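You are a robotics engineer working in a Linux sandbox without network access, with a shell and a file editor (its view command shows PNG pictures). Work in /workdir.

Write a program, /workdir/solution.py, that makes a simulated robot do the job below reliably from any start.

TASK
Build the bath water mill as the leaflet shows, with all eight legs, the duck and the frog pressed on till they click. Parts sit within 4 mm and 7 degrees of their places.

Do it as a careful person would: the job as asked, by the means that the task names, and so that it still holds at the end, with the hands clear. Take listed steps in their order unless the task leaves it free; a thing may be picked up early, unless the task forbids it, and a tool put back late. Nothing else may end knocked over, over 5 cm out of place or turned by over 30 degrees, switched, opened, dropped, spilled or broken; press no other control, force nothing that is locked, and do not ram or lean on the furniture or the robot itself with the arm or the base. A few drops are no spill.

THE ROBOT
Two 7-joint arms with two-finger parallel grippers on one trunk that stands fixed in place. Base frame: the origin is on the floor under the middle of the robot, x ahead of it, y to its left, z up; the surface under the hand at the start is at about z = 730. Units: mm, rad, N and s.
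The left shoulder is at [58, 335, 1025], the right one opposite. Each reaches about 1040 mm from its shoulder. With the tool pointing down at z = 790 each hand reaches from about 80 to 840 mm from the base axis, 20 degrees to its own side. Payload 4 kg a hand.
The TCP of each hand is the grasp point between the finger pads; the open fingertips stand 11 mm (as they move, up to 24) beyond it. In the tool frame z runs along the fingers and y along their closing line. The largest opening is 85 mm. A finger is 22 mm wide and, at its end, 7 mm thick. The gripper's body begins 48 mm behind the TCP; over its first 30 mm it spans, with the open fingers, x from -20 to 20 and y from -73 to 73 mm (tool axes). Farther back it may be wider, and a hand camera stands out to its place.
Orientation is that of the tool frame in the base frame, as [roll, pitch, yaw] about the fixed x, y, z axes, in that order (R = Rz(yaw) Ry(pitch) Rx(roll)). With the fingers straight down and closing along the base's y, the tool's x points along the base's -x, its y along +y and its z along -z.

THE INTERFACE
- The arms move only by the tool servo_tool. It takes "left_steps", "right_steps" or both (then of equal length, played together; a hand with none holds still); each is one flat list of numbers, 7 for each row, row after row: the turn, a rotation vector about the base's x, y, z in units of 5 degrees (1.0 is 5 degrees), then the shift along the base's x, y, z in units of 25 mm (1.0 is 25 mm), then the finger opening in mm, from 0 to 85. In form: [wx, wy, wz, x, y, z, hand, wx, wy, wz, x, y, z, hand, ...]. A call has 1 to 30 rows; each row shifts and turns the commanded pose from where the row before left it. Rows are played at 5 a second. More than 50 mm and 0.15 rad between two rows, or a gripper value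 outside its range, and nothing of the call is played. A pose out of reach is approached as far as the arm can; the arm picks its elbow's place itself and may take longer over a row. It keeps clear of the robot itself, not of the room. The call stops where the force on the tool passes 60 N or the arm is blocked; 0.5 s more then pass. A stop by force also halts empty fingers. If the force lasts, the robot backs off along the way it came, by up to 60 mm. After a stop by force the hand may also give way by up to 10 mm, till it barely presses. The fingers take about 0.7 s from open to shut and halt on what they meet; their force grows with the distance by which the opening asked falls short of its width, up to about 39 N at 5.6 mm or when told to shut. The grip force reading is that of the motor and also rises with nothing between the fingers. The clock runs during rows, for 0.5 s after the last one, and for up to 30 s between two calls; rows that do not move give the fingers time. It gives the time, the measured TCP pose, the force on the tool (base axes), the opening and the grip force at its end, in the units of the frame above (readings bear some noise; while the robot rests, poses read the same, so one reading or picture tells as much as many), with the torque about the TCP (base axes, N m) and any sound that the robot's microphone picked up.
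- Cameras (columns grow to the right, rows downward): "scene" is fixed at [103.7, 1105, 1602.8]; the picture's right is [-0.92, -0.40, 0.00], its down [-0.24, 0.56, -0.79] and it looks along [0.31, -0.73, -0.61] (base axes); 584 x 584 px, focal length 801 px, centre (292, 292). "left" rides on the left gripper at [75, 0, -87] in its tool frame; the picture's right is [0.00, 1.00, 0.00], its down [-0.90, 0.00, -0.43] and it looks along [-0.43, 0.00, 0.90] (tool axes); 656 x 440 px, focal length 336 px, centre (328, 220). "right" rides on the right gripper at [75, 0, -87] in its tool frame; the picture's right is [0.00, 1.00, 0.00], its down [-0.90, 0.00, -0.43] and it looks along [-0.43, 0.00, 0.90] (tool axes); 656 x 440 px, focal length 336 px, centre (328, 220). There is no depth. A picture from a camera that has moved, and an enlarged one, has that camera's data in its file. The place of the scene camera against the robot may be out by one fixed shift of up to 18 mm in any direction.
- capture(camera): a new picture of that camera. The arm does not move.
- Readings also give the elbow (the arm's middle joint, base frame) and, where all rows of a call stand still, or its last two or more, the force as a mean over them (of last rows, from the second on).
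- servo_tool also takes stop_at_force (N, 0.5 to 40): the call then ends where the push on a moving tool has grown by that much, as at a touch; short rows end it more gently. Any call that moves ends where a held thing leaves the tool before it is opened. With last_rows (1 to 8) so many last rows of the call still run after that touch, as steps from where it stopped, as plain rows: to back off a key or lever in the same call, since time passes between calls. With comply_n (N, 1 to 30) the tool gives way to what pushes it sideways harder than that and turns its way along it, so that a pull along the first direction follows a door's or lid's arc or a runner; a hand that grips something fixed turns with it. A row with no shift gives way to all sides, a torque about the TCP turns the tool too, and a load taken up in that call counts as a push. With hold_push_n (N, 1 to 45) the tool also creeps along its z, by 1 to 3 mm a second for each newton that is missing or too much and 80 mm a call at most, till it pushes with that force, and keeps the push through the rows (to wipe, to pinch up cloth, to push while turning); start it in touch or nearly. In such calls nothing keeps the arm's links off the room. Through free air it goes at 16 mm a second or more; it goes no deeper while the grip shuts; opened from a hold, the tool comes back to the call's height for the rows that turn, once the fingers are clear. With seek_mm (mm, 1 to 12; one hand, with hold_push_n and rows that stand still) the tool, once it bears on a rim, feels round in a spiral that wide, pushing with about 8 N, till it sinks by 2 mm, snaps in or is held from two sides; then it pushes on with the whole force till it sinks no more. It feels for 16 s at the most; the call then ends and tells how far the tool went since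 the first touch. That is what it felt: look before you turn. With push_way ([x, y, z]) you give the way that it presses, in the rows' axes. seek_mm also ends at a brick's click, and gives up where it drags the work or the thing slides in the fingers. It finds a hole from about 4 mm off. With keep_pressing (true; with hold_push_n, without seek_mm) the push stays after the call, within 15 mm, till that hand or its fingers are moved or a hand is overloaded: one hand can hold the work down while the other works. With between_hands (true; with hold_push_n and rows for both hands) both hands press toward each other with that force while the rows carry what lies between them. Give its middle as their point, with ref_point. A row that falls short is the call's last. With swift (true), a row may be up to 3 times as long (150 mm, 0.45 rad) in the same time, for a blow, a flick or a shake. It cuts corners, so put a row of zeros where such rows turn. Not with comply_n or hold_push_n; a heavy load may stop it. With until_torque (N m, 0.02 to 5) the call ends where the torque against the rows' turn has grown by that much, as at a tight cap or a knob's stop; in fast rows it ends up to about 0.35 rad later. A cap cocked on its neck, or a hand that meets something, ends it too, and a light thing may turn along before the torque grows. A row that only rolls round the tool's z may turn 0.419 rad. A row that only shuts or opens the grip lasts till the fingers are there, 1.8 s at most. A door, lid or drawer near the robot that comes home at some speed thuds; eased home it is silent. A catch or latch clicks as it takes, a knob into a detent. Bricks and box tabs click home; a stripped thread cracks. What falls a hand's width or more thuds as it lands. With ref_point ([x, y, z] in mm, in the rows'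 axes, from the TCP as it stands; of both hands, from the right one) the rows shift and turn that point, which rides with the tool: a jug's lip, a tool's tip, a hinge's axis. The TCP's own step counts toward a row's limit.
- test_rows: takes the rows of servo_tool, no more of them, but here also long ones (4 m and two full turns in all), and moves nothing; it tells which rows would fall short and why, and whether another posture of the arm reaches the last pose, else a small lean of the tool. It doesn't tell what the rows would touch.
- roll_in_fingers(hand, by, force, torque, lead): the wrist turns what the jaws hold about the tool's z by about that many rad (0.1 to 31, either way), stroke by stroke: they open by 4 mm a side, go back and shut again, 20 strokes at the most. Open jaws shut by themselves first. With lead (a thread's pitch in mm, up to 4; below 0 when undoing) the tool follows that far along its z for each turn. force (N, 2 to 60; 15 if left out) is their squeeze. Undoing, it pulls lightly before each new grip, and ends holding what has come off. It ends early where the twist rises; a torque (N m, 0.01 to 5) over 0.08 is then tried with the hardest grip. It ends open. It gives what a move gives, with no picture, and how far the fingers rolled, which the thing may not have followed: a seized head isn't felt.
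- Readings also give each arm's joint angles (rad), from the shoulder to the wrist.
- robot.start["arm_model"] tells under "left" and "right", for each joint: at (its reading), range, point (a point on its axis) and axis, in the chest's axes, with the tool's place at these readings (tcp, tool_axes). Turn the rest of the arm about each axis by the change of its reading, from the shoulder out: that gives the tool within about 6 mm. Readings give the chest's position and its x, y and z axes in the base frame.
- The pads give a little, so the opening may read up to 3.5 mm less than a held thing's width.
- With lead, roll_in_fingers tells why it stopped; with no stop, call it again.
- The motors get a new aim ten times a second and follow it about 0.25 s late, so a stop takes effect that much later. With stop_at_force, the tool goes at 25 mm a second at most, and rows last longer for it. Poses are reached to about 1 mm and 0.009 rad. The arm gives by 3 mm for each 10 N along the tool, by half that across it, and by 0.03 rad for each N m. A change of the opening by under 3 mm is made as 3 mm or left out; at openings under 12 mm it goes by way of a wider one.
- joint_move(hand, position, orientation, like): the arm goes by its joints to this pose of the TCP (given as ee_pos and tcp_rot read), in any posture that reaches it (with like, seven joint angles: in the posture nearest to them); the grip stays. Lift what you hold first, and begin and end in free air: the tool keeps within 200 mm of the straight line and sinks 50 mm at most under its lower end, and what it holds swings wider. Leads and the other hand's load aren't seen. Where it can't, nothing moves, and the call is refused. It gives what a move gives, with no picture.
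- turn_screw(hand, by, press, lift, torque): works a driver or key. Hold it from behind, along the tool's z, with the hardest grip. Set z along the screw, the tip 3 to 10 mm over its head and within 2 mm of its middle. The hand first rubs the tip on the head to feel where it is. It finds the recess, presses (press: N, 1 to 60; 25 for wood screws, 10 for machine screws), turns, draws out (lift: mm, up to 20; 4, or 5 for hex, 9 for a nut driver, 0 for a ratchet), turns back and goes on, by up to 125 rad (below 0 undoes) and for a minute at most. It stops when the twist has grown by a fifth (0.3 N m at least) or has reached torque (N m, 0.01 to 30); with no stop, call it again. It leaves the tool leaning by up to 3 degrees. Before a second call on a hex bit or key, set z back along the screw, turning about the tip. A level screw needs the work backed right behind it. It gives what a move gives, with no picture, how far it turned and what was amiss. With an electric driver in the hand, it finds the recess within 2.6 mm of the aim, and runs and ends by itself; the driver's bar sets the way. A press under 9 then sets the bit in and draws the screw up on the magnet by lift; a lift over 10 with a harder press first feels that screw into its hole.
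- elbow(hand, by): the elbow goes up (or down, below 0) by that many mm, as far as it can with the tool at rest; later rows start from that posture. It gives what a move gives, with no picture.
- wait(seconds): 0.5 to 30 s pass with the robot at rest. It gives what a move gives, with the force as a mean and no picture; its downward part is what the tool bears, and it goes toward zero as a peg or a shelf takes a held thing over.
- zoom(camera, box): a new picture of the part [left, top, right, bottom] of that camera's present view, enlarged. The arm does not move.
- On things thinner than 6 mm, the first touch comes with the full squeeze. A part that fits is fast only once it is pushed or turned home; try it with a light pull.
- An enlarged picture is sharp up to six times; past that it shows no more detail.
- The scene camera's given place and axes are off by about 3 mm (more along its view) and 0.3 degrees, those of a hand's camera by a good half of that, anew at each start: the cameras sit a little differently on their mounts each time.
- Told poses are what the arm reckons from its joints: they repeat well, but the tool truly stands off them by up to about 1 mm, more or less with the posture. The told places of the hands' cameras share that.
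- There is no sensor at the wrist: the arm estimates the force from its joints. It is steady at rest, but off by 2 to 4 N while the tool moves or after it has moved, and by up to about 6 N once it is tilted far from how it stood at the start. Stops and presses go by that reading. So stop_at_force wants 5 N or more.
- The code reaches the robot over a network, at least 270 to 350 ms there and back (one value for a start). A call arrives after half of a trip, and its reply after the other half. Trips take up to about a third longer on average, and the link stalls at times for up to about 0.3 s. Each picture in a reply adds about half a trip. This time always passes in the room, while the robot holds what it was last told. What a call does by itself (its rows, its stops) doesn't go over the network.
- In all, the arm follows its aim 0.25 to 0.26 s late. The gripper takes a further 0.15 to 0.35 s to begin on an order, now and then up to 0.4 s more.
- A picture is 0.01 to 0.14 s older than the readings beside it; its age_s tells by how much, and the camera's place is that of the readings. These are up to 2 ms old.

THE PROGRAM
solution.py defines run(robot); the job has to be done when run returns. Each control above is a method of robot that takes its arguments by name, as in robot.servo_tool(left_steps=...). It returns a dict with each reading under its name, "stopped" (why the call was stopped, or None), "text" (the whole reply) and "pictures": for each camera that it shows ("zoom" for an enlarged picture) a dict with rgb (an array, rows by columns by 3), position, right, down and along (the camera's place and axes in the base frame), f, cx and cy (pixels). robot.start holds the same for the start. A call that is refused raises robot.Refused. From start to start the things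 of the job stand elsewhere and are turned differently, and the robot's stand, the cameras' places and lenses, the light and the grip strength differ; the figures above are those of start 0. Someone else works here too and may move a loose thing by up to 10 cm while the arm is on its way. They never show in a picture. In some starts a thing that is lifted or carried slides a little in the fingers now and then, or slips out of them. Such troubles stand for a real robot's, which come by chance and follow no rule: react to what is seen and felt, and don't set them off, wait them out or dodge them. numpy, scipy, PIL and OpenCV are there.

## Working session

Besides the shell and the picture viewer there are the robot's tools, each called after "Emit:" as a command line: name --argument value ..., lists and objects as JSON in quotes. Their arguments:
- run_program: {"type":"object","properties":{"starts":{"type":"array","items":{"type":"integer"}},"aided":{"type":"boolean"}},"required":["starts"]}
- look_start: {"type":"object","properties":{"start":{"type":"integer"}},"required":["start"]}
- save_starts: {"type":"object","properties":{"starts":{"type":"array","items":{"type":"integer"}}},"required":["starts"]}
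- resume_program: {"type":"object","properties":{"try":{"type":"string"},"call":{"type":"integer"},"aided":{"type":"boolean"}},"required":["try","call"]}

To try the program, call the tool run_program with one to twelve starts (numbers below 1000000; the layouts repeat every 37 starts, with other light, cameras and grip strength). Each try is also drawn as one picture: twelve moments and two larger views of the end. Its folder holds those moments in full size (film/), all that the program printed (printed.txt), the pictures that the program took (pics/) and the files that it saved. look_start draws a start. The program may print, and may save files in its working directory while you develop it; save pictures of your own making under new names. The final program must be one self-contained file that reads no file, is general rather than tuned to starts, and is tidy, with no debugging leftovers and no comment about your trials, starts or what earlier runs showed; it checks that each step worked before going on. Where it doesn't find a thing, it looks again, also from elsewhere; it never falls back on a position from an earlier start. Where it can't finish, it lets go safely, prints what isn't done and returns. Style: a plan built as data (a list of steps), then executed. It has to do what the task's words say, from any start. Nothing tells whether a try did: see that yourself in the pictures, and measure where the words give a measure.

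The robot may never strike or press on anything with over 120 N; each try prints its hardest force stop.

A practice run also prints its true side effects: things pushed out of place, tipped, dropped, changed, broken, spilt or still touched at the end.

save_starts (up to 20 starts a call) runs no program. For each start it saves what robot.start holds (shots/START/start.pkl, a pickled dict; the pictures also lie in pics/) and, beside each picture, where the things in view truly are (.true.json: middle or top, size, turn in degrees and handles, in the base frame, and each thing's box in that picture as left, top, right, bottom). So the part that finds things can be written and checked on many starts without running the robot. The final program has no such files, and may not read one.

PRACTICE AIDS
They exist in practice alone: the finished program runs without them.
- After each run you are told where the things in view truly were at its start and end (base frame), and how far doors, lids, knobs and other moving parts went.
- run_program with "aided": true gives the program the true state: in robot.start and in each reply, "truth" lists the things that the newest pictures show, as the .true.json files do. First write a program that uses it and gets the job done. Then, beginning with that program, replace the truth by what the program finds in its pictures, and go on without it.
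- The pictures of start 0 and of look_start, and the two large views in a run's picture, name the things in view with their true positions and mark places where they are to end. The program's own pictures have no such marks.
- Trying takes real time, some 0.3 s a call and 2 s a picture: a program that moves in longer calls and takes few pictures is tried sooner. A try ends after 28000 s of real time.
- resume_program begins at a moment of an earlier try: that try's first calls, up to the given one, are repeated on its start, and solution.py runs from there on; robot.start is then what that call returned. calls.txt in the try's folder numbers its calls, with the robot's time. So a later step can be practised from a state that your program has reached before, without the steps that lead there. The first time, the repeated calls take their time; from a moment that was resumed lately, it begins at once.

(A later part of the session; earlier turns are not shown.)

View /workdir/tmp/a.png

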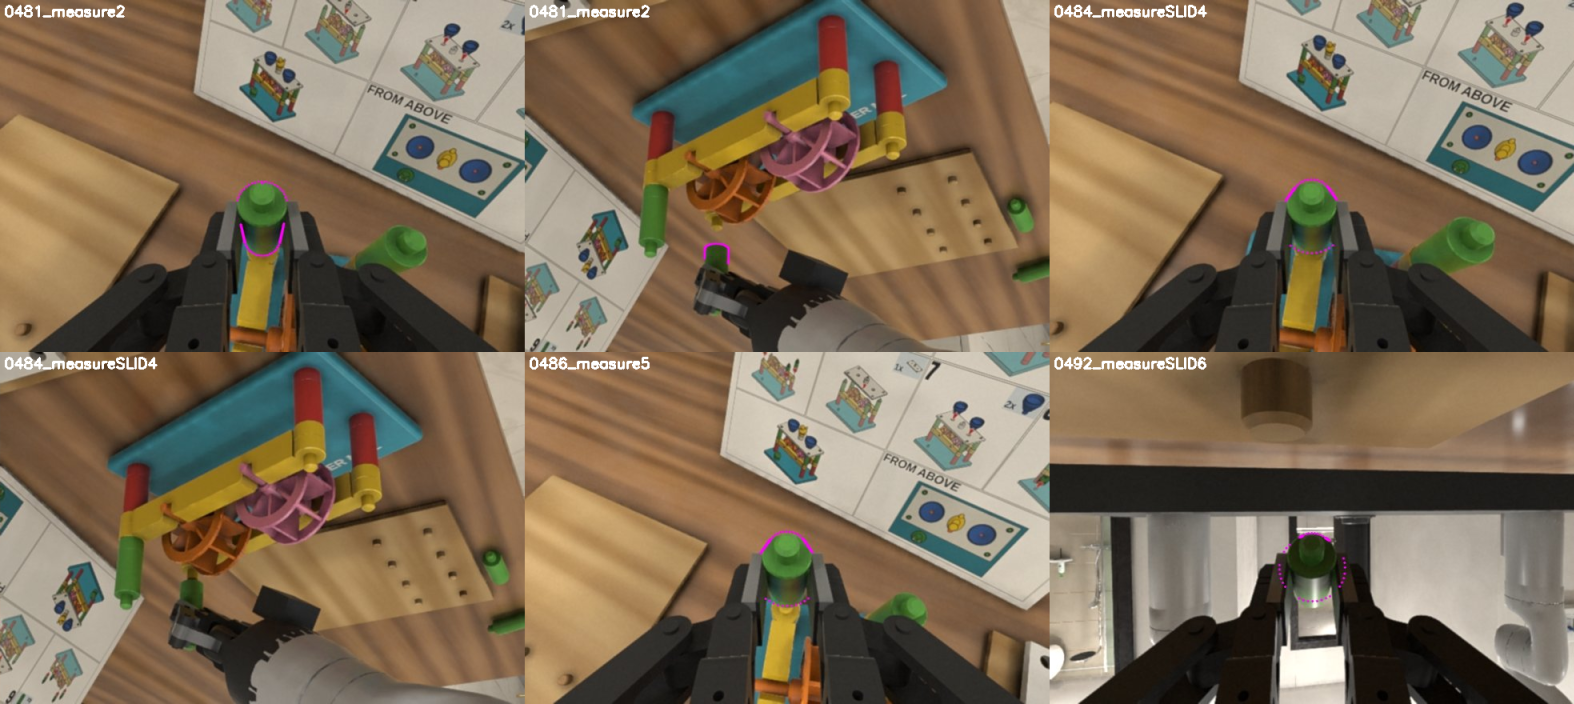

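```bash
cd /workdir; cat src/30_vision.py
```

```text
# ---------------------------------------------------------------- pictures

WOOD_RGB = np.array([132.0, 98.0, 69.0])
HUES = [  # colour, hue from, hue to, least saturation
    (WOOD, 12, 31, 0.25), (TAN, 31, 42, 0.33), (RED, -4, 12, 0.4), (PINK, -50, -4, 0.2), (ORANGE, 13, 31, 0.67),
    (YELLOW, 37, 62, 0.67), (YELLOW, 41.5, 62, 0.52), (YELLOW, 43, 55, 0.43), (GREEN, 68, 145, 0.25),
    (TEAL, 168, 203, 0.25), (BLUE, 207, 250, 0.28), (RUST, 12, 20, 0.58)]
PAINTS = (RED, PINK, ORANGE, YELLOW, GREEN, TEAL, BLUE, RUST)
PASSES_FOR = np.eye(13, dtype=bool)  # rust is red that mirrors the wood, or orange in the shade
PASSES_FOR[RUST, [RED, ORANGE]] = True
MOUNT = pose((75, 0, -87.3), np.array([[0, 1, 0], [-0.9026, 0, -0.4304], [-0.4304, 0, 0.9026]]).T)
Silhouette = namedtuple('Silhouette', 'colour corners normals offsets box faces')
Fit = namedtuple('Fit', 'pose share count drifts doubts', defaults=((), ()))


def wood_gain(pictures):
    """Channel gains that give the table top its usual colour."""
    rgb = np.concatenate([cv2.blur(p['rgb'], (5, 5))[::4, ::4].reshape(-1, 3) for p in pictures]).astype('f4')
    h, s, v = cv2.cvtColor(rgb[None] / 255, cv2.COLOR_RGB2HSV)[0].T
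    wood = (h > 10) & (h < 48) & (s > 0.25) & (s < 0.67) & (v > 0.15)
    if wood.sum() < 200:
        return np.ones(3)
    return WOOD_RGB / rgb[wood & (h < np.percentile(h[wood], 70))].mean(0)


def camera_of(picture):
    return pose(picture['position'], np.array([picture[k] for k in ('right', 'down', 'along')], float).T)


class View:
    """One picture with its camera, and a colour class for each pixel. DARK means hidden, as by a finger."""

    def __init__(self, picture, camera, gain, dark=0.5):
        self.camera, self.f, self.centre = camera, picture['f'], np.array([picture['cx'], picture['cy']]) - 0.5
        self.rgb = cv2.GaussianBlur(picture['rgb'].astype('f4') * gain.astype('f4'), (0, 0), 0.7)
        self.size = np.array(self.rgb.shape[1::-1])
        h, s, v = cv2.split(cv2.cvtColor(self.rgb / 255, cv2.COLOR_RGB2HSV))
        h = (h + 90) % 360 - 90
        label = np.zeros(h.shape, 'u1')
        for colour, low, high, least in HUES:
            label[(h >= low) & (h < high) & (s > least)] = colour
        label[(s < 0.24) & (v > 0.5)] = WHITE
        grey = ((s < 0.3) & (v < dark) & ~np.isin(label, PAINTS)) | (v < 0.06)
        label[cv2.morphologyEx(grey.astype('u1'), cv2.MORPH_OPEN, np.ones((5, 5), 'u1')) > 0] = DARK
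        self.label = np.pad(label, 1, constant_values=DARK)
        self.known, self.hands, self.doubt = {}, [], None

    def shift(self, by):
        self.camera, self.known = shifted(self.camera, by), {}

    def pixels(self, local):
        return local[..., :2] * (self.f / np.maximum(local[..., 2:], 1e-3)) + self.centre

    def classes(self, uv):
        i = np.clip(uv + 1.5, 0, self.size + 1).astype(int)
        return self.label[i[..., 1], i[..., 0]]

    def at(self, points):
        return self.classes(self.pixels(apply(inverse(self.camera), points)))

    def covers(self, things):
        """The silhouettes of the hands and of these things, which may hide others."""
        keys = [(id(t.shape), t.pose.tobytes()) for t in things]
        for key, thing in zip(keys, things):
                self.known[key] = silhouettes(thing.shape.solids, thing.pose, self)
        return self.hands + [s for key in keys for s in self.known[key]]


def before_camera(local, near=15.0):
    """Cuts a convex solid at the camera's near plane."""
    front = local[:, 2] > near
    if front.all() or not front.any():
        return local[front]
    a, b = local[front][:, None], local[~front][None]
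    cut = a + (b - a) * (a[..., 2:] - near) / (a[..., 2:] - b[..., 2:])
    return np.concatenate([local[front], cut.reshape(-1, 3)])


def silhouette(view, colour, local, faces=None):
    """A convex solid's outline: its corners (camera frame) and the outward normals and offsets of its sides."""
    uv = view.pixels(local)
    order = cv2.convexHull(uv.astype('f4'), returnPoints=False)[:, 0]
    side = uv[np.roll(order, -1)] - uv[order]
    normals = unit(side[:, ::-1] * (1, -1))
    return Silhouette(colour, local[order], normals, np.sum(normals * uv[order], 1), (uv.min(0), uv.max(0)), faces)


def silhouettes(solids, where, view):
    to_camera, found = inverse(view.camera) @ where, []
    for part in solids:
        part = moved(part, to_camera)
        local = before_camera(part.corners)
        if len(local) > 2:
            found.append(silhouette(view, part.colour, local, part.planes[part.planes[:, 3] > 0]))
    return [s for s in found if (s.box[1] > 0).all() and (s.box[0] < view.size).all()]


def along(outer, spacing):
    """Evenly spaced points on a silhouette, with its normals there."""
    side = np.roll(outer.corners, -1, 0) - outer.corners
    length = np.linalg.norm(side, axis=1) + 1e-9
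    ends = np.cumsum(length)
    at = np.arange(spacing / 2, ends[-1], spacing)
    i = np.searchsorted(ends, at)
    return outer.corners[i] + side[i] * (1 - (ends[i] - at) / length[i])[:, None], outer.normals[i]


def uncovered(view, local, normal, colours, covers, alike=True):
    """Which outline points are neither behind a cover nor (with alike) against one of their own colour."""
    uv = view.pixels(local) + 2 * normal
    keep = np.all((uv > 5) & (uv < view.size - 6), 1)
    keep &= (view.classes(uv + normal) != DARK) | ((colours == WHITE) & (view.classes(uv - 5 * normal) != DARK))
    if not covers:
        return keep
    boxes = np.array([c.box for c in covers])
    near = np.all((uv > boxes[:, :1] - 2) & (uv < boxes[:, 1:] + 2), -1)
    for k in np.flatnonzero((near & keep).any(1)):
        cover, test = covers[k], np.flatnonzero(near[k] & keep)
        outside = (uv[test] @ cover.normals.T - cover.offsets).max(1, initial=-1)
        same = (colours[test] == abs(cover.colour)) & alike
        keep[test[same & (outside < 0)]] = False
        test = test[~same & (outside < 1)]
        if len(test):
            keep[test] = (local[test] @ cover.faces[:, :3].T + cover.faces[:, 3]).max(1, initial=-9) > -0.3
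    return keep


def outline(shape, where, view, covers=()):
    """The visible points of a shape's outline: camera-frame points, outward normals in the picture, colours."""
    spacing = np.clip(shape.reach / 22, 1.2, 3.0)
    own = silhouettes(shape.solids, where, view)
    found = [(*along(s, spacing), s.colour) for s in own if s.colour > 0]
    if not found:
        return np.zeros((0, 3)), np.zeros((0, 2)), np.zeros(0, int)
    local, normal = np.concatenate([f[0] for f in found]), np.concatenate([f[1] for f in found])
    colours = np.concatenate([np.full(len(f[0]), f[2]) for f in found])
    covers = own + list(covers)
    keep = uncovered(view, local, normal, colours, covers)
    pieces = [(local[keep], normal[keep], colours[keep])]
    to_camera = inverse(view.camera) @ where
    for colour, top, bottom in shape.holes:
        top, bottom = apply(to_camera, top), apply(to_camera, bottom)
        if min(top[:, 2].min(), bottom[:, 2].min()) > 15:
            rim, out = along(silhouette(view, colour, top), spacing / 2)
            far = silhouette(view, colour, bottom)
            colours = np.full(len(rim), colour)
            keep = ((view.pixels(rim) - 2 * out) @ far.normals.T - far.offsets).max(1) < -2
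            keep &= uncovered(view, rim, -out, colours, covers, alike=False)
            pieces.append((rim[keep], -out[keep], colours[keep]))
    return [np.concatenate(column) for column in zip(*pieces)]


def find_edges(view, uv, normal, colours, reach):
    """How many pixels outward the colour's edge lies from each point (NaN: none within reach)."""
    t = np.arange(-reach - 3, reach + 4)
    seen = view.classes(uv[:, None] + t[:, None] * normal[:, None])
    inside = np.cumsum(PASSES_FOR[seen, colours[:, None]], 1)
    inside = np.pad(inside, ((0, 0), (1, 0)))
    step = (2 * inside[:, 3:-3] - inside[:, :-6] - inside[:, 6:]) / 3
    at = t[2:-3] + 0.5
    best = np.argmax(np.where(step > 0.6, step - 0.6 * np.abs(at) / reach, -9), 1)
    rows = np.arange(len(uv))
    valid = (step[rows, best] > 0.6) & ((seen[rows, best + 5] != DARK) | (colours == WHITE))
    fine = at[best][:, None] + np.arange(-3, 3.1, 0.5)
    spots = (uv[:, None] + fine[..., None] * normal[:, None]).astype('f4')
    rgb = cv2.remap(view.rgb, spots[..., 0], spots[..., 1], cv2.INTER_LINEAR, borderMode=cv2.BORDER_REPLICATE)
    way = unit(rgb[:, :2].mean(1) - rgb[:, -2:].mean(1))
    slope = np.maximum(np.sum((rgb[:, :-2] - rgb[:, 2:]) * way[:, None], -1), 0)
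    slope = np.maximum(slope - 0.35 * slope.max(1, keepdims=True), 0) + 1e-6
    return np.where(valid, np.sum(slope * fine[:, 1:-1], 1) / slope.sum(1), np.nan)


def edge_terms(shape, where, view, covers, reach_mm):
    """The outline's misses in mm, their derivatives by a turn and a shift, pixel sizes, and its point count."""
    local, normal, colours = outline(shape, where, view, covers)
    if len(local) == 0:
        return np.zeros(0), np.zeros((0, 6)), np.zeros(0), 0
    scale = local[:, 2] / view.f
    reach = int(np.clip(reach_mm / np.median(scale), 2.5, 70))
    miss = find_edges(view, view.pixels(local), normal, colours, reach) * scale
    ok = ~np.isnan(miss)
    local, normal = local[ok], normal[ok]
    way = np.c_[normal, -np.sum(normal * local[:, :2], 1) / local[:, 2]] @ view.camera[:3, :3].T
    arm = apply(view.camera, local) - point(where, shape.middle)
    return miss[ok], np.c_[np.cross(arm, way), way], scale[ok], len(ok)


COARSE = (9, 6, 4, 2.5, 1.5, 1, 0.8)
FREE = (30, 30, 30, 30, 30, 30)
LEVEL = (0.5, 0.5, 30, 30, 30, 30)
FLAT = (0.1, 0.1, 20, 30, 30, 0.3)


def fit(shape, start, views, others=(), spread=FREE, reaches=COARSE, axes=np.eye(3), slack=0.8, depth=0.012):
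    """Moves a shape until its outline lies on its colours' edges; tells which share of the outline then does.

    spread: how far (degrees about, mm along the axes) it is expected to be from the start.
    reaches: within how many mm each round looks for the edges.
    slack, depth: how far each view may be out, in mm (unless it has a doubt of its own) and along its sight, as a
    share of the distance. These drifts are estimated along with the pose; doubts are their covariances.
    """
    where, axes = start, np.kron(np.eye(2), axes)
    stiff = axes @ np.diag(1 / (np.array(spread) * np.repeat([np.pi / 180, 1], 3)) ** 2) @ axes.T
    covers = [v.covers(others) for v in views]
    sights = [depth * (point(start, shape.middle) - v.camera[:3, 3]) for v in views]
    firm = [np.linalg.inv((mm ** 2 * np.eye(3) if v.doubt is None else v.doubt) + np.outer(s, s))
            for v, s, mm in zip(views, sights, np.broadcast_to(slack, len(views)))]
    drifts = np.zeros((len(views), 3))
    for reach in reaches:
        terms = [edge_terms(shape, shifted(where, d), v, c, reach) for v, c, d in zip(views, covers, drifts)]
        terms = [(miss + slope[:, 3:] @ d, slope, scale, n) for (miss, slope, scale, n), d in zip(terms, drifts)]
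        off = np.r_[log_rot(start[:3, :3] @ where[:3, :3].T), point(start, shape.middle) - point(where, shape.middle)]
        move = np.zeros(6)
        for band in (1.0, 0.25, 0.1):
            lhs, rhs, parts = stiff, stiff @ off, []
            for (miss, slope, scale, _), drift, hold in zip(terms, drifts, firm):
                rest = miss - slope @ move - slope[:, 3:] @ drift
                noise = 0.5 * scale + 0.06
                weight = 1 / (1 + (rest / np.maximum(band * reach, noise)) ** 2) ** 2
                weight /= 4 * noise ** 2 + (0.4 * max(reach - 1.5, 0)) ** 2
                h, g = slope.T @ (slope * weight[:, None]), slope.T @ (weight * miss)
                give = np.linalg.inv(h[3:, 3:] + hold)
                lhs, rhs = lhs + h - h[:, 3:] @ give @ h[3:], rhs + g - h[:, 3:] @ give @ g[3:]
                parts.append((give, h, g))
            move = np.linalg.solve(lhs, rhs)
            drifts = [give @ (g[3:] - h[3:] @ move) for give, h, g in parts]
        where = shifted(turned(where, exp_rot(move[:3]), point(where, shape.middle)), move[3:])
    hits = sum(np.sum(np.abs(miss - slope @ move - slope[:, 3:] @ d) < np.maximum(0.6, 0.9 * scale))
               for (miss, slope, scale, _), d in zip(terms, drifts))
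    count = sum(t[3] for t in terms)
    return Fit(where, hits / (count + 5), count, drifts, [give for give, _, _ in parts])


def camera_mount(picture):
    """Where a hand camera truly sits in the tool frame, from how it sees its own open finger pads."""
    solids = []
    for side in (-1, 1):
        solids += [(DARK, pad_corners((side * 42.5, side * 49), 10.7) + (0.3, 0, 0)),
                   (-DARK, grid((-10, 10), (side * 46.5, side * 57.5), (-45, 6))),
                   (-DARK, grid((-20, 20), (side * 38.5, side * 57.5), (-45, -24)))]
    found = fit(Shape(solids), pose(), [View(picture, MOUNT, wood_gain([picture]), dark=0.58)],
                spread=(0.01, 0.01, 0.01, 3, 3, 3), reaches=(5, 3, 2, 1, 0.8, 0.8), slack=0.01, depth=0)
    return shifted(MOUNT, -found.pose[:3, 3])
```

```bash
cd /workdir; for s in 27 65 66 67 68 69 70 72 73 101 102; do echo "== $s"; grep -E "MOVE|Step|DROP|BOOKED|DOUBT|DONE" runs/033_start$s/log.txt | sed -E 's/^\[[0-9]+ c([0-9]+)\] */\1 /; s/\[ +/[/g; s/ +/ /g; s/\.[0-9]?([] ])/\1/g; s/ cost.* w/ w/; s/ gap [0-9]+//; s/ local.*err.*//; s/MOVE [a-z ]*: //; s/Step [0-9]: (the )?//' | awk '/DROP/{p=1} p{print} /DONE|BOOKED/{p=0}' | grep -v "was dropped" | uniq -c | sed -E 's/^ +1 //' | cut -c1-110 | head -${N:-34}; done > tmp/o.txt; wc tmp/o.txt; sed -n 1,130p tmp/o.txt
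```

```text
 160 1555 7167 tmp/o.txt
== 27
453 DROP green leg 0.81 [518 127 875] local [128 43 145]
574 left green leg at [447 472 739] z0 w21 tilt 25 lean 65 rest None
609 DONE green leg
== 65
376 DROP orange wheel 0.84 [449 74 892] local [-25 -15 162]
429 right orange wheel at [504 -35 765] z1 w36 tilt 0 lean 12 rest None
465 DONE orange wheel
757 DROP deck 0.63 [574 -15 931] local [96 -107 201]
810 left deck at [542 -24 761] z1 w24 tilt 4 lean 0 rest None
845 DONE deck
899 DROP hopper 0.59 [334 48 901 ] local [-142 -39 170]
954 right hopper at [293 67 746] z0 w54 tilt 20 lean 45 rest None
973 DROP hopper 0.51 [318 50 873] local [-156 -37 143]
     22 no loose hopper is known.
== 66
223 DROP beam 0.55 [587 165 838] local [60 121 107]
275 left beam at [681 359 756] z1 w18 tilt 1 lean 0 rest None
310 DONE beam
1092 DROP duck 0.65 [579 122 955] local [48 76 225]
1145 left duck at [569 138 748] z0 w42 tilt 46 lean 125 rest ([603.0, 392.0, 754], 0.0)
1178 left duck at [589 372 753] z0 w44 tilt 35 lean 50 rest ([610.0, 260.0, 738], 1.0)
1210 left duck at [610 261 762] z1 w32 tilt 1 lean 0 rest None
1252 DONE duck
== 67
875 DROP frog 0 [550 -18 799] local [-15 -143 69]
927 right frog at [558 4 747] z0 w34 tilt 2 lean 90 rest ([660.0, -90.0, 755], 0.0)
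965 left frog at [643 -88 754] z0 w34 tilt 56 lean 30 rest None
983 DROP frog 0.68 [583 49 812] local [14 -74 83 ]
1034 MOVE push frog
frog is not where it was.
1095 right frog at [654 7 748] z-0 w34 tilt 18 lean 125 rest ([550.0, -320.0, 747], 0.0)
frog is not where it was.
1172 right frog at [551 -323 750] z1 w34 tilt 29 lean 30 rest None
1189 DROP frog 0.87 [536 -1 828] local [-29 -125 98]
1239 left frog at [575 -6 747 ] z0 w34 tilt 4 lean 90 rest ([547.0, 340.0, 755], 0.0)
1276 right frog at [531 331 755] z0 w34 tilt 43 lean 42 rest ([640.0, -90.0, 738], 1.0)
1308 right frog at [640 -89 758] z1 w34 tilt 28 lean 30 rest None
1357 DONE frog
== 68
288 DROP beam 0.81 [573 124 861] local [53 -30 131]
343 left beam at [576 102 755] z-0 w10 tilt 45 lean 45 rest ([670.0, 340.0, 738], 1.0)
374 left beam at [669 340 755] z1 w18 tilt 0 lean 0 rest None
412 DONE beam
676 DROP beam 0.68 [558 169 876] local [92 -1 146]
727 left beam at [522 179 764 ] z1 w18 tilt 12 lean 12 rest None
763 DONE beam
1179 DROP hopper 0.89 [540 99 955 ] local [20 -7 225]
1232 left hopper at [537 101 902] z1 w54 tilt 0 lean 0 rest None
1267 DONE hopper
1301 DROP hopper 0.99 [482 30 973] local [-64 23 243]
1351 left hopper at [492 47 893] z0 w54 tilt 23 lean 15 rest None
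1388 DONE hopper
1418 DROP frog 0.62 [642 -209 796] local [-237 -206 66]
1470 right frog at [649 -213 758] z1 w34 tilt 22 lean 23 rest None
1507 DONE frog
== 69
259 DROP beam 0.48 [584 314 838] local [9 -132 107]
310 left beam at [635 420 755] z1 w18 tilt 0 lean 0 rest None
346 DONE beam
415 DROP beam 0.76 [564 173 870] local [10 9 140]
     22 no way to take a beam.
== 70
57 DROP red leg 0.85 [585 130 806] local [30 52 76]
143 right red leg at [578 97 755] z-0 w21 tilt 35 lean 55 rest None
184 DONE red leg
370 DROP beam 0.77 [577 114 889] local [24 36 159]
422 right beam at [573 78 763] z1 w18 tilt 12 lean 12 rest None
445 DROP beam 0.48 [561 71 856] local [10 -7 126]
     22 no way to take a beam.
== 72
714 DROP hopper 0.89 [554 52 959] local [-36 45 229]
766 left hopper at [554 51 902] z1 w54 tilt 0 lean 0 rest None
783 DROP hopper 0.52 [560 65 938] local [-45 32 208]
837 left hopper at [559 63 902] z1 w54 tilt 0 lean 0 rest None
869 DONE hopper
896 DROP hopper 0.62 [476 -57 906] local [59 138 175]
950 left hopper at [485 -30 747] z0 w15 tilt 8 lean 70 rest ([561.0, 292.0, 747], 0.4)
984 right hopper at [541 274 755] z0 w54 tilt 34 lean 30 rest None
1002 DROP hopper 0.83 [483 81 997] local [27 3 267]
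1087 right hopper at [465 53 894] z0 w54 tilt 32 lean 30 rest None
1125 DONE hopper
1185 DROP frog 0.78 [578 86 993] local [-67 14 263]
no loose frog is known.
      2 frog is not where it was.
no loose frog is known.
frog is not where it was.
no loose frog is known.
      4 frog is not where it was.
no loose frog is known.
      2 frog is not where it was.
no loose frog is known.
frog is not where it was.
no loose frog is known.
      3 frog is not where it was.
no loose frog is known.
      2 frog is not where it was.
== 73
299 DROP beam 0.84 [572 116 862] local [-15 -61 132]
351 left beam at [572 116 756 ] z0 w23 tilt 2 lean 90 rest ([657.0, 310.0, 749], 0.0)
385 right beam at [638 310 749] z-0 w10 tilt 46 lean 45 rest ([600.0, -440.0, 730], 1.0)
fingers missed the beam.
404 left beam at [639 310 749] z-0 w10 tilt 46 lean 45 rest ([640.0, 310.0, 738], 1.0)
fingers missed the beam.
439 right beam at [640 310 748] z-0 w10 tilt 48 lean 45 rest ([600.0, -440.0, 730], 1.0)
fingers missed the beam.
463 left beam at [635 310 748 ] z0 w10 tilt 44 lean 45 rest ([390.0, 200.0, 730], 1.0)
fingers missed the beam.
484 left beam at [614 306 747] z-0 w10 tilt 46 lean 45 rest ([390.0, 200.0, 730], 1.0)
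beam slipped out.
546 left beam at [616 309 747] z-0 w10 tilt 48 lean 45 rest ([390.0, 200.0, 730], 1.0)
beam slipped out.
609 left beam at [572 460 747] z0 w10 tilt 45 lean 45 rest ([630.0, 420.0, 738], 1.0)
beam slipped out.
669 left beam at [681 433 755] z1 w18 tilt 4 lean 0 rest None
687 DROP beam 0.97 [563 76 849] local [-0 -22 119]
740 left beam at [540 172 747] z1 w18 tilt 0 lean 0 rest None
773 DONE beam
800 DROP orange wheel 0.98 [605 39 899] local [-38 19 169]
853 BOOKED orange wheel
1174 DROP hopper 0.95 [503 11 970 ] local [69 31 240]
1262 left hopper at [503 12 902] z1 w54 tilt 0 lean 0 rest None
1295 DONE hopper
1436 DROP duck 0.56 [628 165 918] local [-77 -101 188]
1491 MOVE push duck
1516 MOVE push duck
1538 MOVE push duck
1563 MOVE push duck
     18 no way to take a duck.
== 101
```

```bash
cd /workdir; ls; wc -l src/*; cat build.sh; cat tmp/drop.py
```

```text
build.sh
dev
old
ortho.py
pics
runs
sheet.py
shots
solution.py
src
start0
stats.py
tmp
  100 src/10_geom.py
  177 src/20_shapes.py
  246 src/30_vision.py
   62 src/33_kinds.py
  184 src/35_search.py
   71 src/40_chain.py
   71 src/42_relief.py
  130 src/44_grasps.py
  186 src/46_hand.py
  134 src/50_planner.py
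  271 src/60_bench.py
  406 src/70_job.py
 2038 total
#!/bin/bash
# build.sh [dev [extra.py]]
cd /workdir
python - "$@" <<'P'
import glob,sys
s=''.join(open(f).read().rstrip('\n')+'\n\n\n' for f in sorted(glob.glob('src/*.py'))).rstrip('\n')+'\n'
if len(sys.argv)>1:
    for f in sys.argv[2:]: s+=open(f).read()
    s+=open('dev/footer.py').read()
open('solution.py','w').write(s); compile(s,'solution.py','exec'); print(s.count('\n'),'lines')
P
_D=dict(rng=None,armed=False,n=0)
_cross=Bench.cross; _pk=Job.pick_up
def _pk2(s,m):
    _D['rng']=_D['rng'] or np.random.default_rng(int(abs(s.base.pose[:2,3].sum()*1000)))
    _pk(s,m); _D['armed']=m.rest is None and _D['rng'].random()<PDROP.get(m.thing.kind.name,.2) and _D['n']<5
def _cr(s,hand,relief,above,end):
    if hand.held is None or not _D['armed']: return _cross(s,hand,relief,above,end)
    _D['armed']=False; _D['n']+=1; u=_D['rng'].uniform(.45,1)
    if apart(hand.tool,above)[0]>5: hand.glide(above)
    path=line(hand.posture,hand.posture+u*(end-hand.posture))
    all(map(hand.swing,np.array_split(path[1:],int(np.abs(path[-1]-hand.posture)[:6].max()/0.9)+1)))
    t=hand.held; _log('DROP',t.kind.name,round(u,2),t.middle,'local',point(inverse(s.base.pose),t.middle))
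    hand.held=None; t.pose=None; hand.fingers(hand.width+14); hand.play(np.zeros((4,6))); hand.fingers(0)
    raise Mishap(f'the {t.kind.name} was dropped')
Job.pick_up=_pk2; Bench.cross=_cr
PDROP={'red leg':.08,'green leg':.15,'hopper':.35,'frog':.3,'duck':.3,'deck':.25}
```

```bash
cd /workdir; cat src/70_job*
```

```text
# ---------------------------------------------------------------- the job

class Step:
    """One part to put on: the leaflet's step, the kind of part, its seat on the base and whether it clicks."""

    def __init__(self, number, kind, at, clicks=False, facing=0):
        self.number, self.kind, self.seat, self.clicks = number, kind, pose(at, turn(EZ, facing)), clicks


POSTS = [(x, y + CENTRE_LINE) for x, y in CORNERS]
BEAM_LEVEL = BASE_TOP + LEG_LENGTH
DECK_LEVEL = BEAM_LEVEL + BEAM_HEIGHT + LEG_LENGTH
HOPPER_LEVEL = DECK_LEVEL + DECK_THICKNESS - HOPPER_STEM
PLAN = [
    *(Step(2, RED_LEG, (x, y, BASE_TOP), clicks=True) for x, y in POSTS),
    *(Step(3, BEAM, (0, CENTRE_LINE + y, BEAM_LEVEL)) for y in (-BEAM_GAP, BEAM_GAP)),
    Step(4, ORANGE_WHEEL, (-NOTCH, CENTRE_LINE, BEAM_LEVEL + AXLE_SEAT)),
    Step(4, PINK_WHEEL, (NOTCH, CENTRE_LINE, BEAM_LEVEL + AXLE_SEAT)),
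    *(Step(5, GREEN_LEG, (x, y, BEAM_LEVEL + BEAM_HEIGHT), clicks=True) for x, y in POSTS),
    Step(6, DECK, (0, CENTRE_LINE, DECK_LEVEL)),
    *(Step(7, HOPPER, (x, CENTRE_LINE, HOPPER_LEVEL)) for x in (-HOPPER_HOLE, HOPPER_HOLE)),
    Step(8, FROG, (*FROG_STUD, BASE_TOP), clicks=True, facing=-90),
    Step(8, DUCK, (0, CENTRE_LINE, DECK_LEVEL + PEDESTAL), clicks=True, facing=-90),
]

TRIES, PLACE_MM, PLACE_DEGREES = 24, 4.5, 6
PULL, RELEASE_GAPS = 45, (5, 4, 3, 2.5)
LEANS = np.r_[ONCE, [pose(rot=turn(axis, degrees)) for axis in (EX, EY) for degrees in (-5, -2.5, 2.5, 5)]]


class Stuck(Exception):
    """The job cannot go on."""


class Job(Bench):
    """Carries out a plan."""

    def __init__(self, robot, plan):
        super().__init__(robot)
        self.plan, self.pulls = plan, 0

    def seat(self, step):
        return self.base.pose @ step.seat

    def to_do(self):
        return [step for step in self.plan if not any(t.step is step for t in self.things)]

    def on_mill(self, thing):
        return np.all(np.abs(point(inverse(self.base.pose), thing.middle)[:2]) < (128, 83))

    def is_home(self, thing, where, step):
        """Whether a part, seen at that pose, is as the step wants it."""
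        mm, degrees = apart(nearest_twin(thing.kind, self.seat(step), where), where)
        return thing.clicked and mm < 2 * PLACE_MM if step.clicks else mm < PLACE_MM and degrees < PLACE_DEGREES

    def book(self, thing, step):
        thing.step, thing.pose = step, nearest_twin(thing.kind, self.seat(step), thing.pose)

    # -- choosing

    def options(self, thing, *gone):
        return Options(self.hands, self.relief(*gone), self.relief(thing, *gone), thing)

    def parts_for(self, step):
        return [t for t in self.loose() if t.kind is step.kind]

    def choose(self, step, parts, *gone):
        """The best move that takes one of these parts to the step's seat, or to a rest on the way there."""
        seat, options = self.seat(step), [self.options(t, *gone) for t in parts]
        moves = [o.direct(seat) for o in options]
        if min((m.cost for m in moves if m), default=np.inf) > 2 * REGRASP:
            options.sort(key=lambda o: o.picks.min())
            moves += [o.by_rest(self.table, seat) for o in options[:2]]
        return min(filter(None, moves), key=lambda m: m.cost, default=None)

    def put_aside(self, thing):
        return self.options(thing).by_rest(self.table)

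    def make_room(self, step, enough):
        """A move that takes away a loose thing near the step's seat or parts; with enough, one that frees the way."""
        parts = self.parts_for(step)
        spots = np.concatenate([apply(t.pose, t.shape.corners) for t in parts] + [self.seat(step)[None, :3, 3]])
        gaps = {t: t.shape.beyond(spots, t.pose).min() for t in self.loose() if t not in parts}
        for thing in sorted((t for t in gaps if gaps[t] < 90), key=gaps.get):
            if self.put_aside(thing) and (not enough or self.choose(step, parts, thing)):
                self.inspect(thing)
                move = self.put_aside(thing)
                if move:
                    return move
        return None

    def tidy_mill(self, step):
        """Looks at loose parts on the mill: books those that are home, and gives a move for one that isn't."""
        for thing in [t for t in self.loose() if self.on_mill(t)]:
            self.inspect(thing)
            home = [s for s in self.to_do() if s.kind is thing.kind and self.is_home(thing, thing.pose, s)]
            if home:
                self.book(thing, home[0])
                continue
            thing.clicked = False
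            wanted = thing.kind is step.kind and step in self.to_do()
            move = (wanted and self.choose(step, [thing])) or self.put_aside(thing)
            if move:
                return move
        return None

    def next_move(self, step):
        """A move towards a step, planned on a close look at the part that it takes; None if no part can be taken."""
        parts, seen = self.parts_for(step), []
        if not parts:
            raise Lost(f'no loose {step.kind.name} is known')
        while True:
            move = self.choose(step, seen[-1:]) or self.choose(step, parts)
            unseen = [t for t in ([move.thing] if move else parts) if t not in seen]
            if not unseen:
                return move
            seen.append(unseen[0])
            self.inspect(unseen[0], move and move.hand)

    def next_push(self, step):
        pushes = [best_push(self.hands, self.relief(), self.relief(t), self.table, t) for t in self.parts_for(step)]
        return min(filter(None, pushes), key=lambda push: push.cost, default=None)

    def frog_out_of_reach(self):
        """Whether the hands would hardly get round the finished mill to the frog's seat."""
        step, grasps = next(s for s in self.plan if s.kind is FROG), HANDLING[FROG].grasps
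        mill = [Thing(s.kind, self.seat(s)) for s in self.plan[:self.plan.index(step)]]
        cost = grasp_costs(self.hands, Relief(self.known(*self.loose()) + mill), self.seat(step)[None], ONCE, grasps)[0]
        return cost[..., grasps.firm].min() > 1.5

    # -- handling

    def headway(self, tool):
        """How far above a pose the open hand is clear of everything."""
        heights = np.arange(40, 200, 10)
        room = self.relief().clearance(shifted(tool, np.outer(heights - 8, EZ)), hand_skin(WIDE))
        return heights[np.argmax(room > 4)]

    def confirm(self, hand, thing):
        """A last look from above the grasp, which makes sure that the part still lies there."""
        views, others = [hand.view(thing.middle, thing.shape.reach + 15)], self.known(thing)
        found = fit(thing.shape, thing.pose, views, others, (1.5, 1.5, 1.5, 1.5, 1.5, 0.5), COARSE[1:], slack=0.2)
        rival = refine(thing.kind, thing.pose, views, others, spread=(1.5, 1.5, 30, 30, 30, 0.5))
        moved = rival.share > found.share + 0.1 and not thing.kind.alike(rival.pose, thing.pose, 4, 10)
        if moved or (found.count > 40 and found.share < 0.35):
            thing.pose = rival.pose if moved else thing.pose
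            raise Mishap(f'the {thing.kind.name} has moved')
        thing.pose = found.pose

    def pick_up(self, move):
        hand, thing = move.hand, move.thing
        self.park(hand.other)
        if move.rest is None and hand.other.bias is None:
            self.look_at_mill(hand)
        hand.fingers(WIDE)
        goal = thing.pose @ move.grasp
        self.travel(hand, shifted(goal, self.headway(goal) * EZ))
        self.confirm(hand, thing)
        goal = thing.pose @ move.grasp
        hand.fingers(move.width + 2 * move.gap)
        hand.go(shifted(goal, 30 * EZ), guard=10)
        if not hand.glide(goal, 3, guard=7) and apart(hand.tool, goal)[0] > 2.5:
            hand.shunned.append(goal)
            raise Mishap(f'the fingers met something by the {thing.kind.name}')
        hand.fingers(0)
        if not -7 < hand.width - move.width < 6:
            hand.shunned.append(goal)
            hand.fingers(max(move.width, hand.width) + 2 * move.gap)
            raise Mishap(f'the fingers missed the {thing.kind.name}')
        hand.held, hand.grip = thing, pinched(thing.kind, inverse(hand.tool) @ thing.pose, inverse(move.grasp))
        hand.first_grip, hand.first_width, hand.source = hand.grip, hand.width, thing.pose
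        hand.rise(12, 4)
        hand.rise(40)
        self.measure(hand, [hand.view()])

    def push_free(self, push):
        """Pushes a part that the fingers cannot get round into the open."""
        _, hand, thing, start, way = push
        self.park(hand.other)
        hand.fingers(0)
        self.travel(hand, shifted(start, 30 * EZ), guard=10)
        hand.go(start, 3, guard=7)
        hand.shunned.append(start)
        hand.glide(shifted(start, STROKE * way), 3, guard=8)
        thing.pose = shifted(thing.pose, max((hand.tool[:3, 3] - start[:3, 3]) @ way - RUN_UP, 0) * way)
        hand.glide(shifted(hand.tool, -RUN_UP * way), 4, guard=8)
        hand.rise(self.headway(hand.tool))
        hand.fingers(WIDE)

    def draw_near(self):
        """Draws the bare base some way towards the robot, by the frog's stud."""
        self.pulls += 1
        self.look_at_mill(self.hands[int(self.base.middle[1] < 0)])
        stud = self.base.pose @ pose((*FROG_STUD, BASE_TOP))
        cost, twin, _ = grasp_costs(self.hands, self.relief(), stud[None], ROUND, STUD_GRASPS, PICK_GAPS)
        if not np.isfinite(cost).any():
            raise Mishap('the base cannot be drawn nearer')
        side, _, grasp = np.unravel_index(cost.argmin(), cost.shape)
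        hand, goal = self.hands[side], stud @ ROUND[twin[side, 0, grasp]] @ STUD_GRASPS.pose[grasp]
        self.park(hand.other)
        hand.fingers(30)
        self.travel(hand, shifted(goal, 30 * EZ), guard=10)
        hand.go(goal, 3, guard=7)
        hand.fingers(0)
        hand.glide(shifted(hand.tool, -PULL * EX), 2, guard=14)
        self.put_mill(shifted(self.base.pose, (hand.tool - goal)[:3, 3] * (1, 1, 0)))
        self.let_go(hand)
        self.survey()

    def measure(self, hand, views):
        """Finds how the held part sits in the fingers, which it may have slid in; tells whether it was seen."""
        thing = hand.held
        regripped = abs(hand.width - hand.first_width) > 2
        found, slid = fit_in_hand(thing, hand.tool, hand.first_grip, views, self.known(thing), regripped)
        if found.share < 0.25:
            return False
        thing.pose, hand.grip = found.pose, inverse(hand.tool) @ found.pose
        if slid and len(views) > 1:
            hand.first_grip = hand.grip
        return True

    def holding_pose(self, hand, targets, twins=None):
        """The best tool pose that has the held part at one of the targets, or None. A part that can swivel between
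        the pads may lean a little there, if the hand needs the room."""
        kind = hand.held.kind
        twins, leans = kind.twins if twins is None else twins, ONCE if HANDLING[kind].flat else LEANS
        grasps = Grasps(leans @ inverse(hand.grip), np.full(len(leans), hand.width), 1.2 * apart(leans, pose())[1], None)
        (cost,), (twin,), _ = grasp_costs([hand], self.relief(), targets, twins, grasps, (1.5,), 35)
        if not np.isfinite(cost).any():
            return None
        target, lean = np.unravel_index(cost.argmin(), cost.shape)
        return targets[target] @ twins[twin[target, lean]] @ grasps.pose[lean]

    def seating_pose(self, hand, target, twins=None):
        goal = self.holding_pose(hand, target[None], twins)
        if goal is None:
            raise Mishap(f'the {hand.held.kind.name} is not held fit for its seat')
        return goal

    def let_go(self, hand):
        """Opens the fingers as far as there is room for, and lifts them off."""
        relief = self.relief()
        room = [relief.clearance(hand.tool[None], hand_skin(hand.width, gap))[0] for gap in RELEASE_GAPS]
        hand.held = None
        hand.fingers(hand.width + 2 * RELEASE_GAPS[np.minimum(room, TIGHTEST).argmax()])
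        hand.rise(15, 4)
        hand.rise(self.headway(hand.tool))
        hand.fingers(WIDE)

    def set_down(self, hand, rest=None):
        """Leaves the held part at a rest; without one, or if that can't be, at any; else where it came from."""
        thing = hand.held
        goal = None if rest is None else self.holding_pose(hand, rest[None])
        if goal is None:
            goal = self.holding_pose(hand, rest_poses(thing.kind, self.relief(), self.table))
        if goal is None:
            goal = hand.source @ inverse(hand.grip)
        rest = goal @ hand.grip
        self.travel(hand, shifted(goal, 30 * EZ), guard=10)
        self.measure(hand, [hand.view()])
        goal, unloaded = nearest_twin(thing.kind, rest, thing.pose) @ inverse(hand.grip), hand.read('ft_force')[2]
        hand.shunned.append(goal)
        hand.go(shifted(goal, 14 * EZ), guard=8)
        hand.glide(shifted(goal, -2.5 * EZ), 1.2, guard=5)
        if hand.tool[2, 3] - goal[2, 3] > 3:
            hand.press(8)
        hand.ease_off(unloaded)
        self.let_go(hand)

    def line_up(self, hand, step, height):
        """Brings the held part to that height straight over its seat, by sight; gives the tool pose that seats it."""
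        thing = hand.held
        for _ in range(6):
            if not self.measure(hand, self.watch(hand)):
                raise Mishap(f'the {thing.kind.name} is not to be seen in the fingers')
            goal = self.seating_pose(hand, nearest_twin(thing.kind, self.seat(step), thing.pose), ONCE)
            corners = apply(hand.grip, thing.shape.corners)
            miss = apply(shifted(goal, height * EZ), corners) - apply(hand.tool, corners)
            if np.all(np.abs(miss) < (0.6, 0.6, 1.5)):
                break
            hand.go(shifted(goal, height * EZ), 4, guard=8)
        return goal

    def slide_on(self, hand, goal, seek):
        """Lowers the held part till it is seated, feeling for the way in if it catches; tells whether it is."""
        hand.glide(goal, 1.2, guard=6)
        for short, options in ((2.5, {}), (5, {'seek_mm': seek})):
            if hand.tool[2, 3] - goal[2, 3] > short and not hand.held.clicked:
                hand.press(10, **options)
        return hand.held.clicked or abs(hand.tool[2, 3] - goal[2, 3]) < 5

    def fit_part(self, hand, step):
        """Puts the held part on its seat, and presses it home if it is one that clicks."""
        thing, rise = hand.held, HANDLING[step.kind].rise
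        self.travel(hand, shifted(self.seating_pose(hand, self.seat(step)), (rise + 14) * EZ), guard=10)
        for seek in (2.5, 3.5, 4.5):
            goal, unloaded = self.line_up(hand, step, rise), hand.read('ft_force')[2]
            seated = self.slide_on(hand, goal, seek)
            for newtons in (22, 28, 34) if seated and step.clicks else ():
                if not thing.clicked:
                    hand.press(newtons)
            hand.ease_off(unloaded)
            if thing.clicked or (seated and not step.clicks):
                self.let_go(hand)
                return self.check(hand, thing, step)
            hand.go(shifted(goal, (rise + 2) * EZ), 4)
        hand.shunned.append(goal)
        hand.other.bias = None
        raise Mishap(f'the {thing.kind.name} does not go onto its seat')

    def check(self, hand, placed, step):
        """Books the part if it is seen on its seat; so too the topmost of the parts that are only laid on."""
        views = self.watch(hand)
        self.book(placed, step)
        laid = [t for t in self.built()[1:] if not t.step.clicks]
        laid = [t for t in laid if t.step.number == max(u.step.number for u in laid) and t is not placed]
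        for thing in [placed] + laid:
            found = fit(thing.shape, thing.pose, views, self.known(thing), (3, 3, 3, 2, 2, 2), depth=0.005)
            home = found.share > 0.35 and self.is_home(thing, found.pose, thing.step)
            if (thing is placed or found.count > 100) and not home:
                thing.step, thing.pose = None, found.pose

    def recover(self, lost):
        """Gets the hands free and empty after a mishap."""
        for hand in self.hands:
            if hand.held is not None and hand.held.clicked:
                self.let_go(hand)
            hand.back_off(40)
            if hand.held is not None:
                self.measure(hand, [hand.view()])
        if lost:
            self.survey()
        for hand in self.hands:
            if hand.held is not None:
                self.park(hand.other)
                self.set_down(hand)

    def advance(self, step):
        """Makes one move towards a step."""
        if len(self.built()) == 1 and self.pulls < 3 and self.frog_out_of_reach():
            self.draw_near()
            return
        move = self.tidy_mill(step)
        if move is None and step not in self.to_do():
            return
        move = (move or self.next_move(step) or self.make_room(step, enough=True) or self.next_push(step)
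                or self.make_room(step, enough=False))
        if move is None:
            raise Lost(f'no way to take a {step.kind.name}')
        if isinstance(move, Push):
            self.push_free(move)
            return
        self.pick_up(move)
        if move.rest is None:
            self.fit_part(move.hand, step)
        else:
            self.set_down(move.hand, move.rest)

    def execute(self):
        """Works through the plan in the leaflet's order; like parts go to their farthest seats first."""
        self.survey()
        if self.base.pose is None:
            raise Stuck('the base is not to be found')
        groups = itertools.groupby(self.plan, lambda step: step.kind)
        self.plan = [step for _, group in groups for step in sorted(group, key=lambda s: -self.seat(s)[0, 3])]
        tries, trouble, known = Counter(), None, 0
        while self.to_do():
            step = self.to_do()[0]
            tries[step] += 1
            if tries[step] > TRIES:
                raise Stuck(f'the {step.kind.name} would not go on')
            try:
                if trouble:
                    self.recover(isinstance(trouble, Lost) or len(self.known()) < known)
                trouble, known = None, len(self.known())
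                self.advance(step)
            except Mishap as mishap:
                trouble = mishap
                print(f'Step {step.number}: {mishap}.')

    def withdraw(self):
        """Puts down what is still held, in the end on whatever is under it, and takes the hands clear."""
        for hand in self.hands:
            for attempt in range(4):
                with contextlib.suppress(Mishap):
                    if hand.held is not None and attempt < 2:
                        self.recover(False)
                    elif hand.held is not None:
                        below = shifted(hand.tool, (TABLE - hand.tool[2, 3]) * EZ)
                        if not hand.glide(below, 4, guard=6):
                            self.let_go(hand)
                    if hand.post is not None:
                        self.park(hand)


def run(robot):
    job = Job(robot, PLAN)
    try:
        job.execute()
    except (Stuck, Mishap) as trouble:
        print(f'Stopped: {trouble}.')
    job.withdraw()
    for step in job.to_do():
        print(f'Not done: step {step.number}, the {step.kind.name}.')
    if not job.to_do():
        print('The mill is built.')
```

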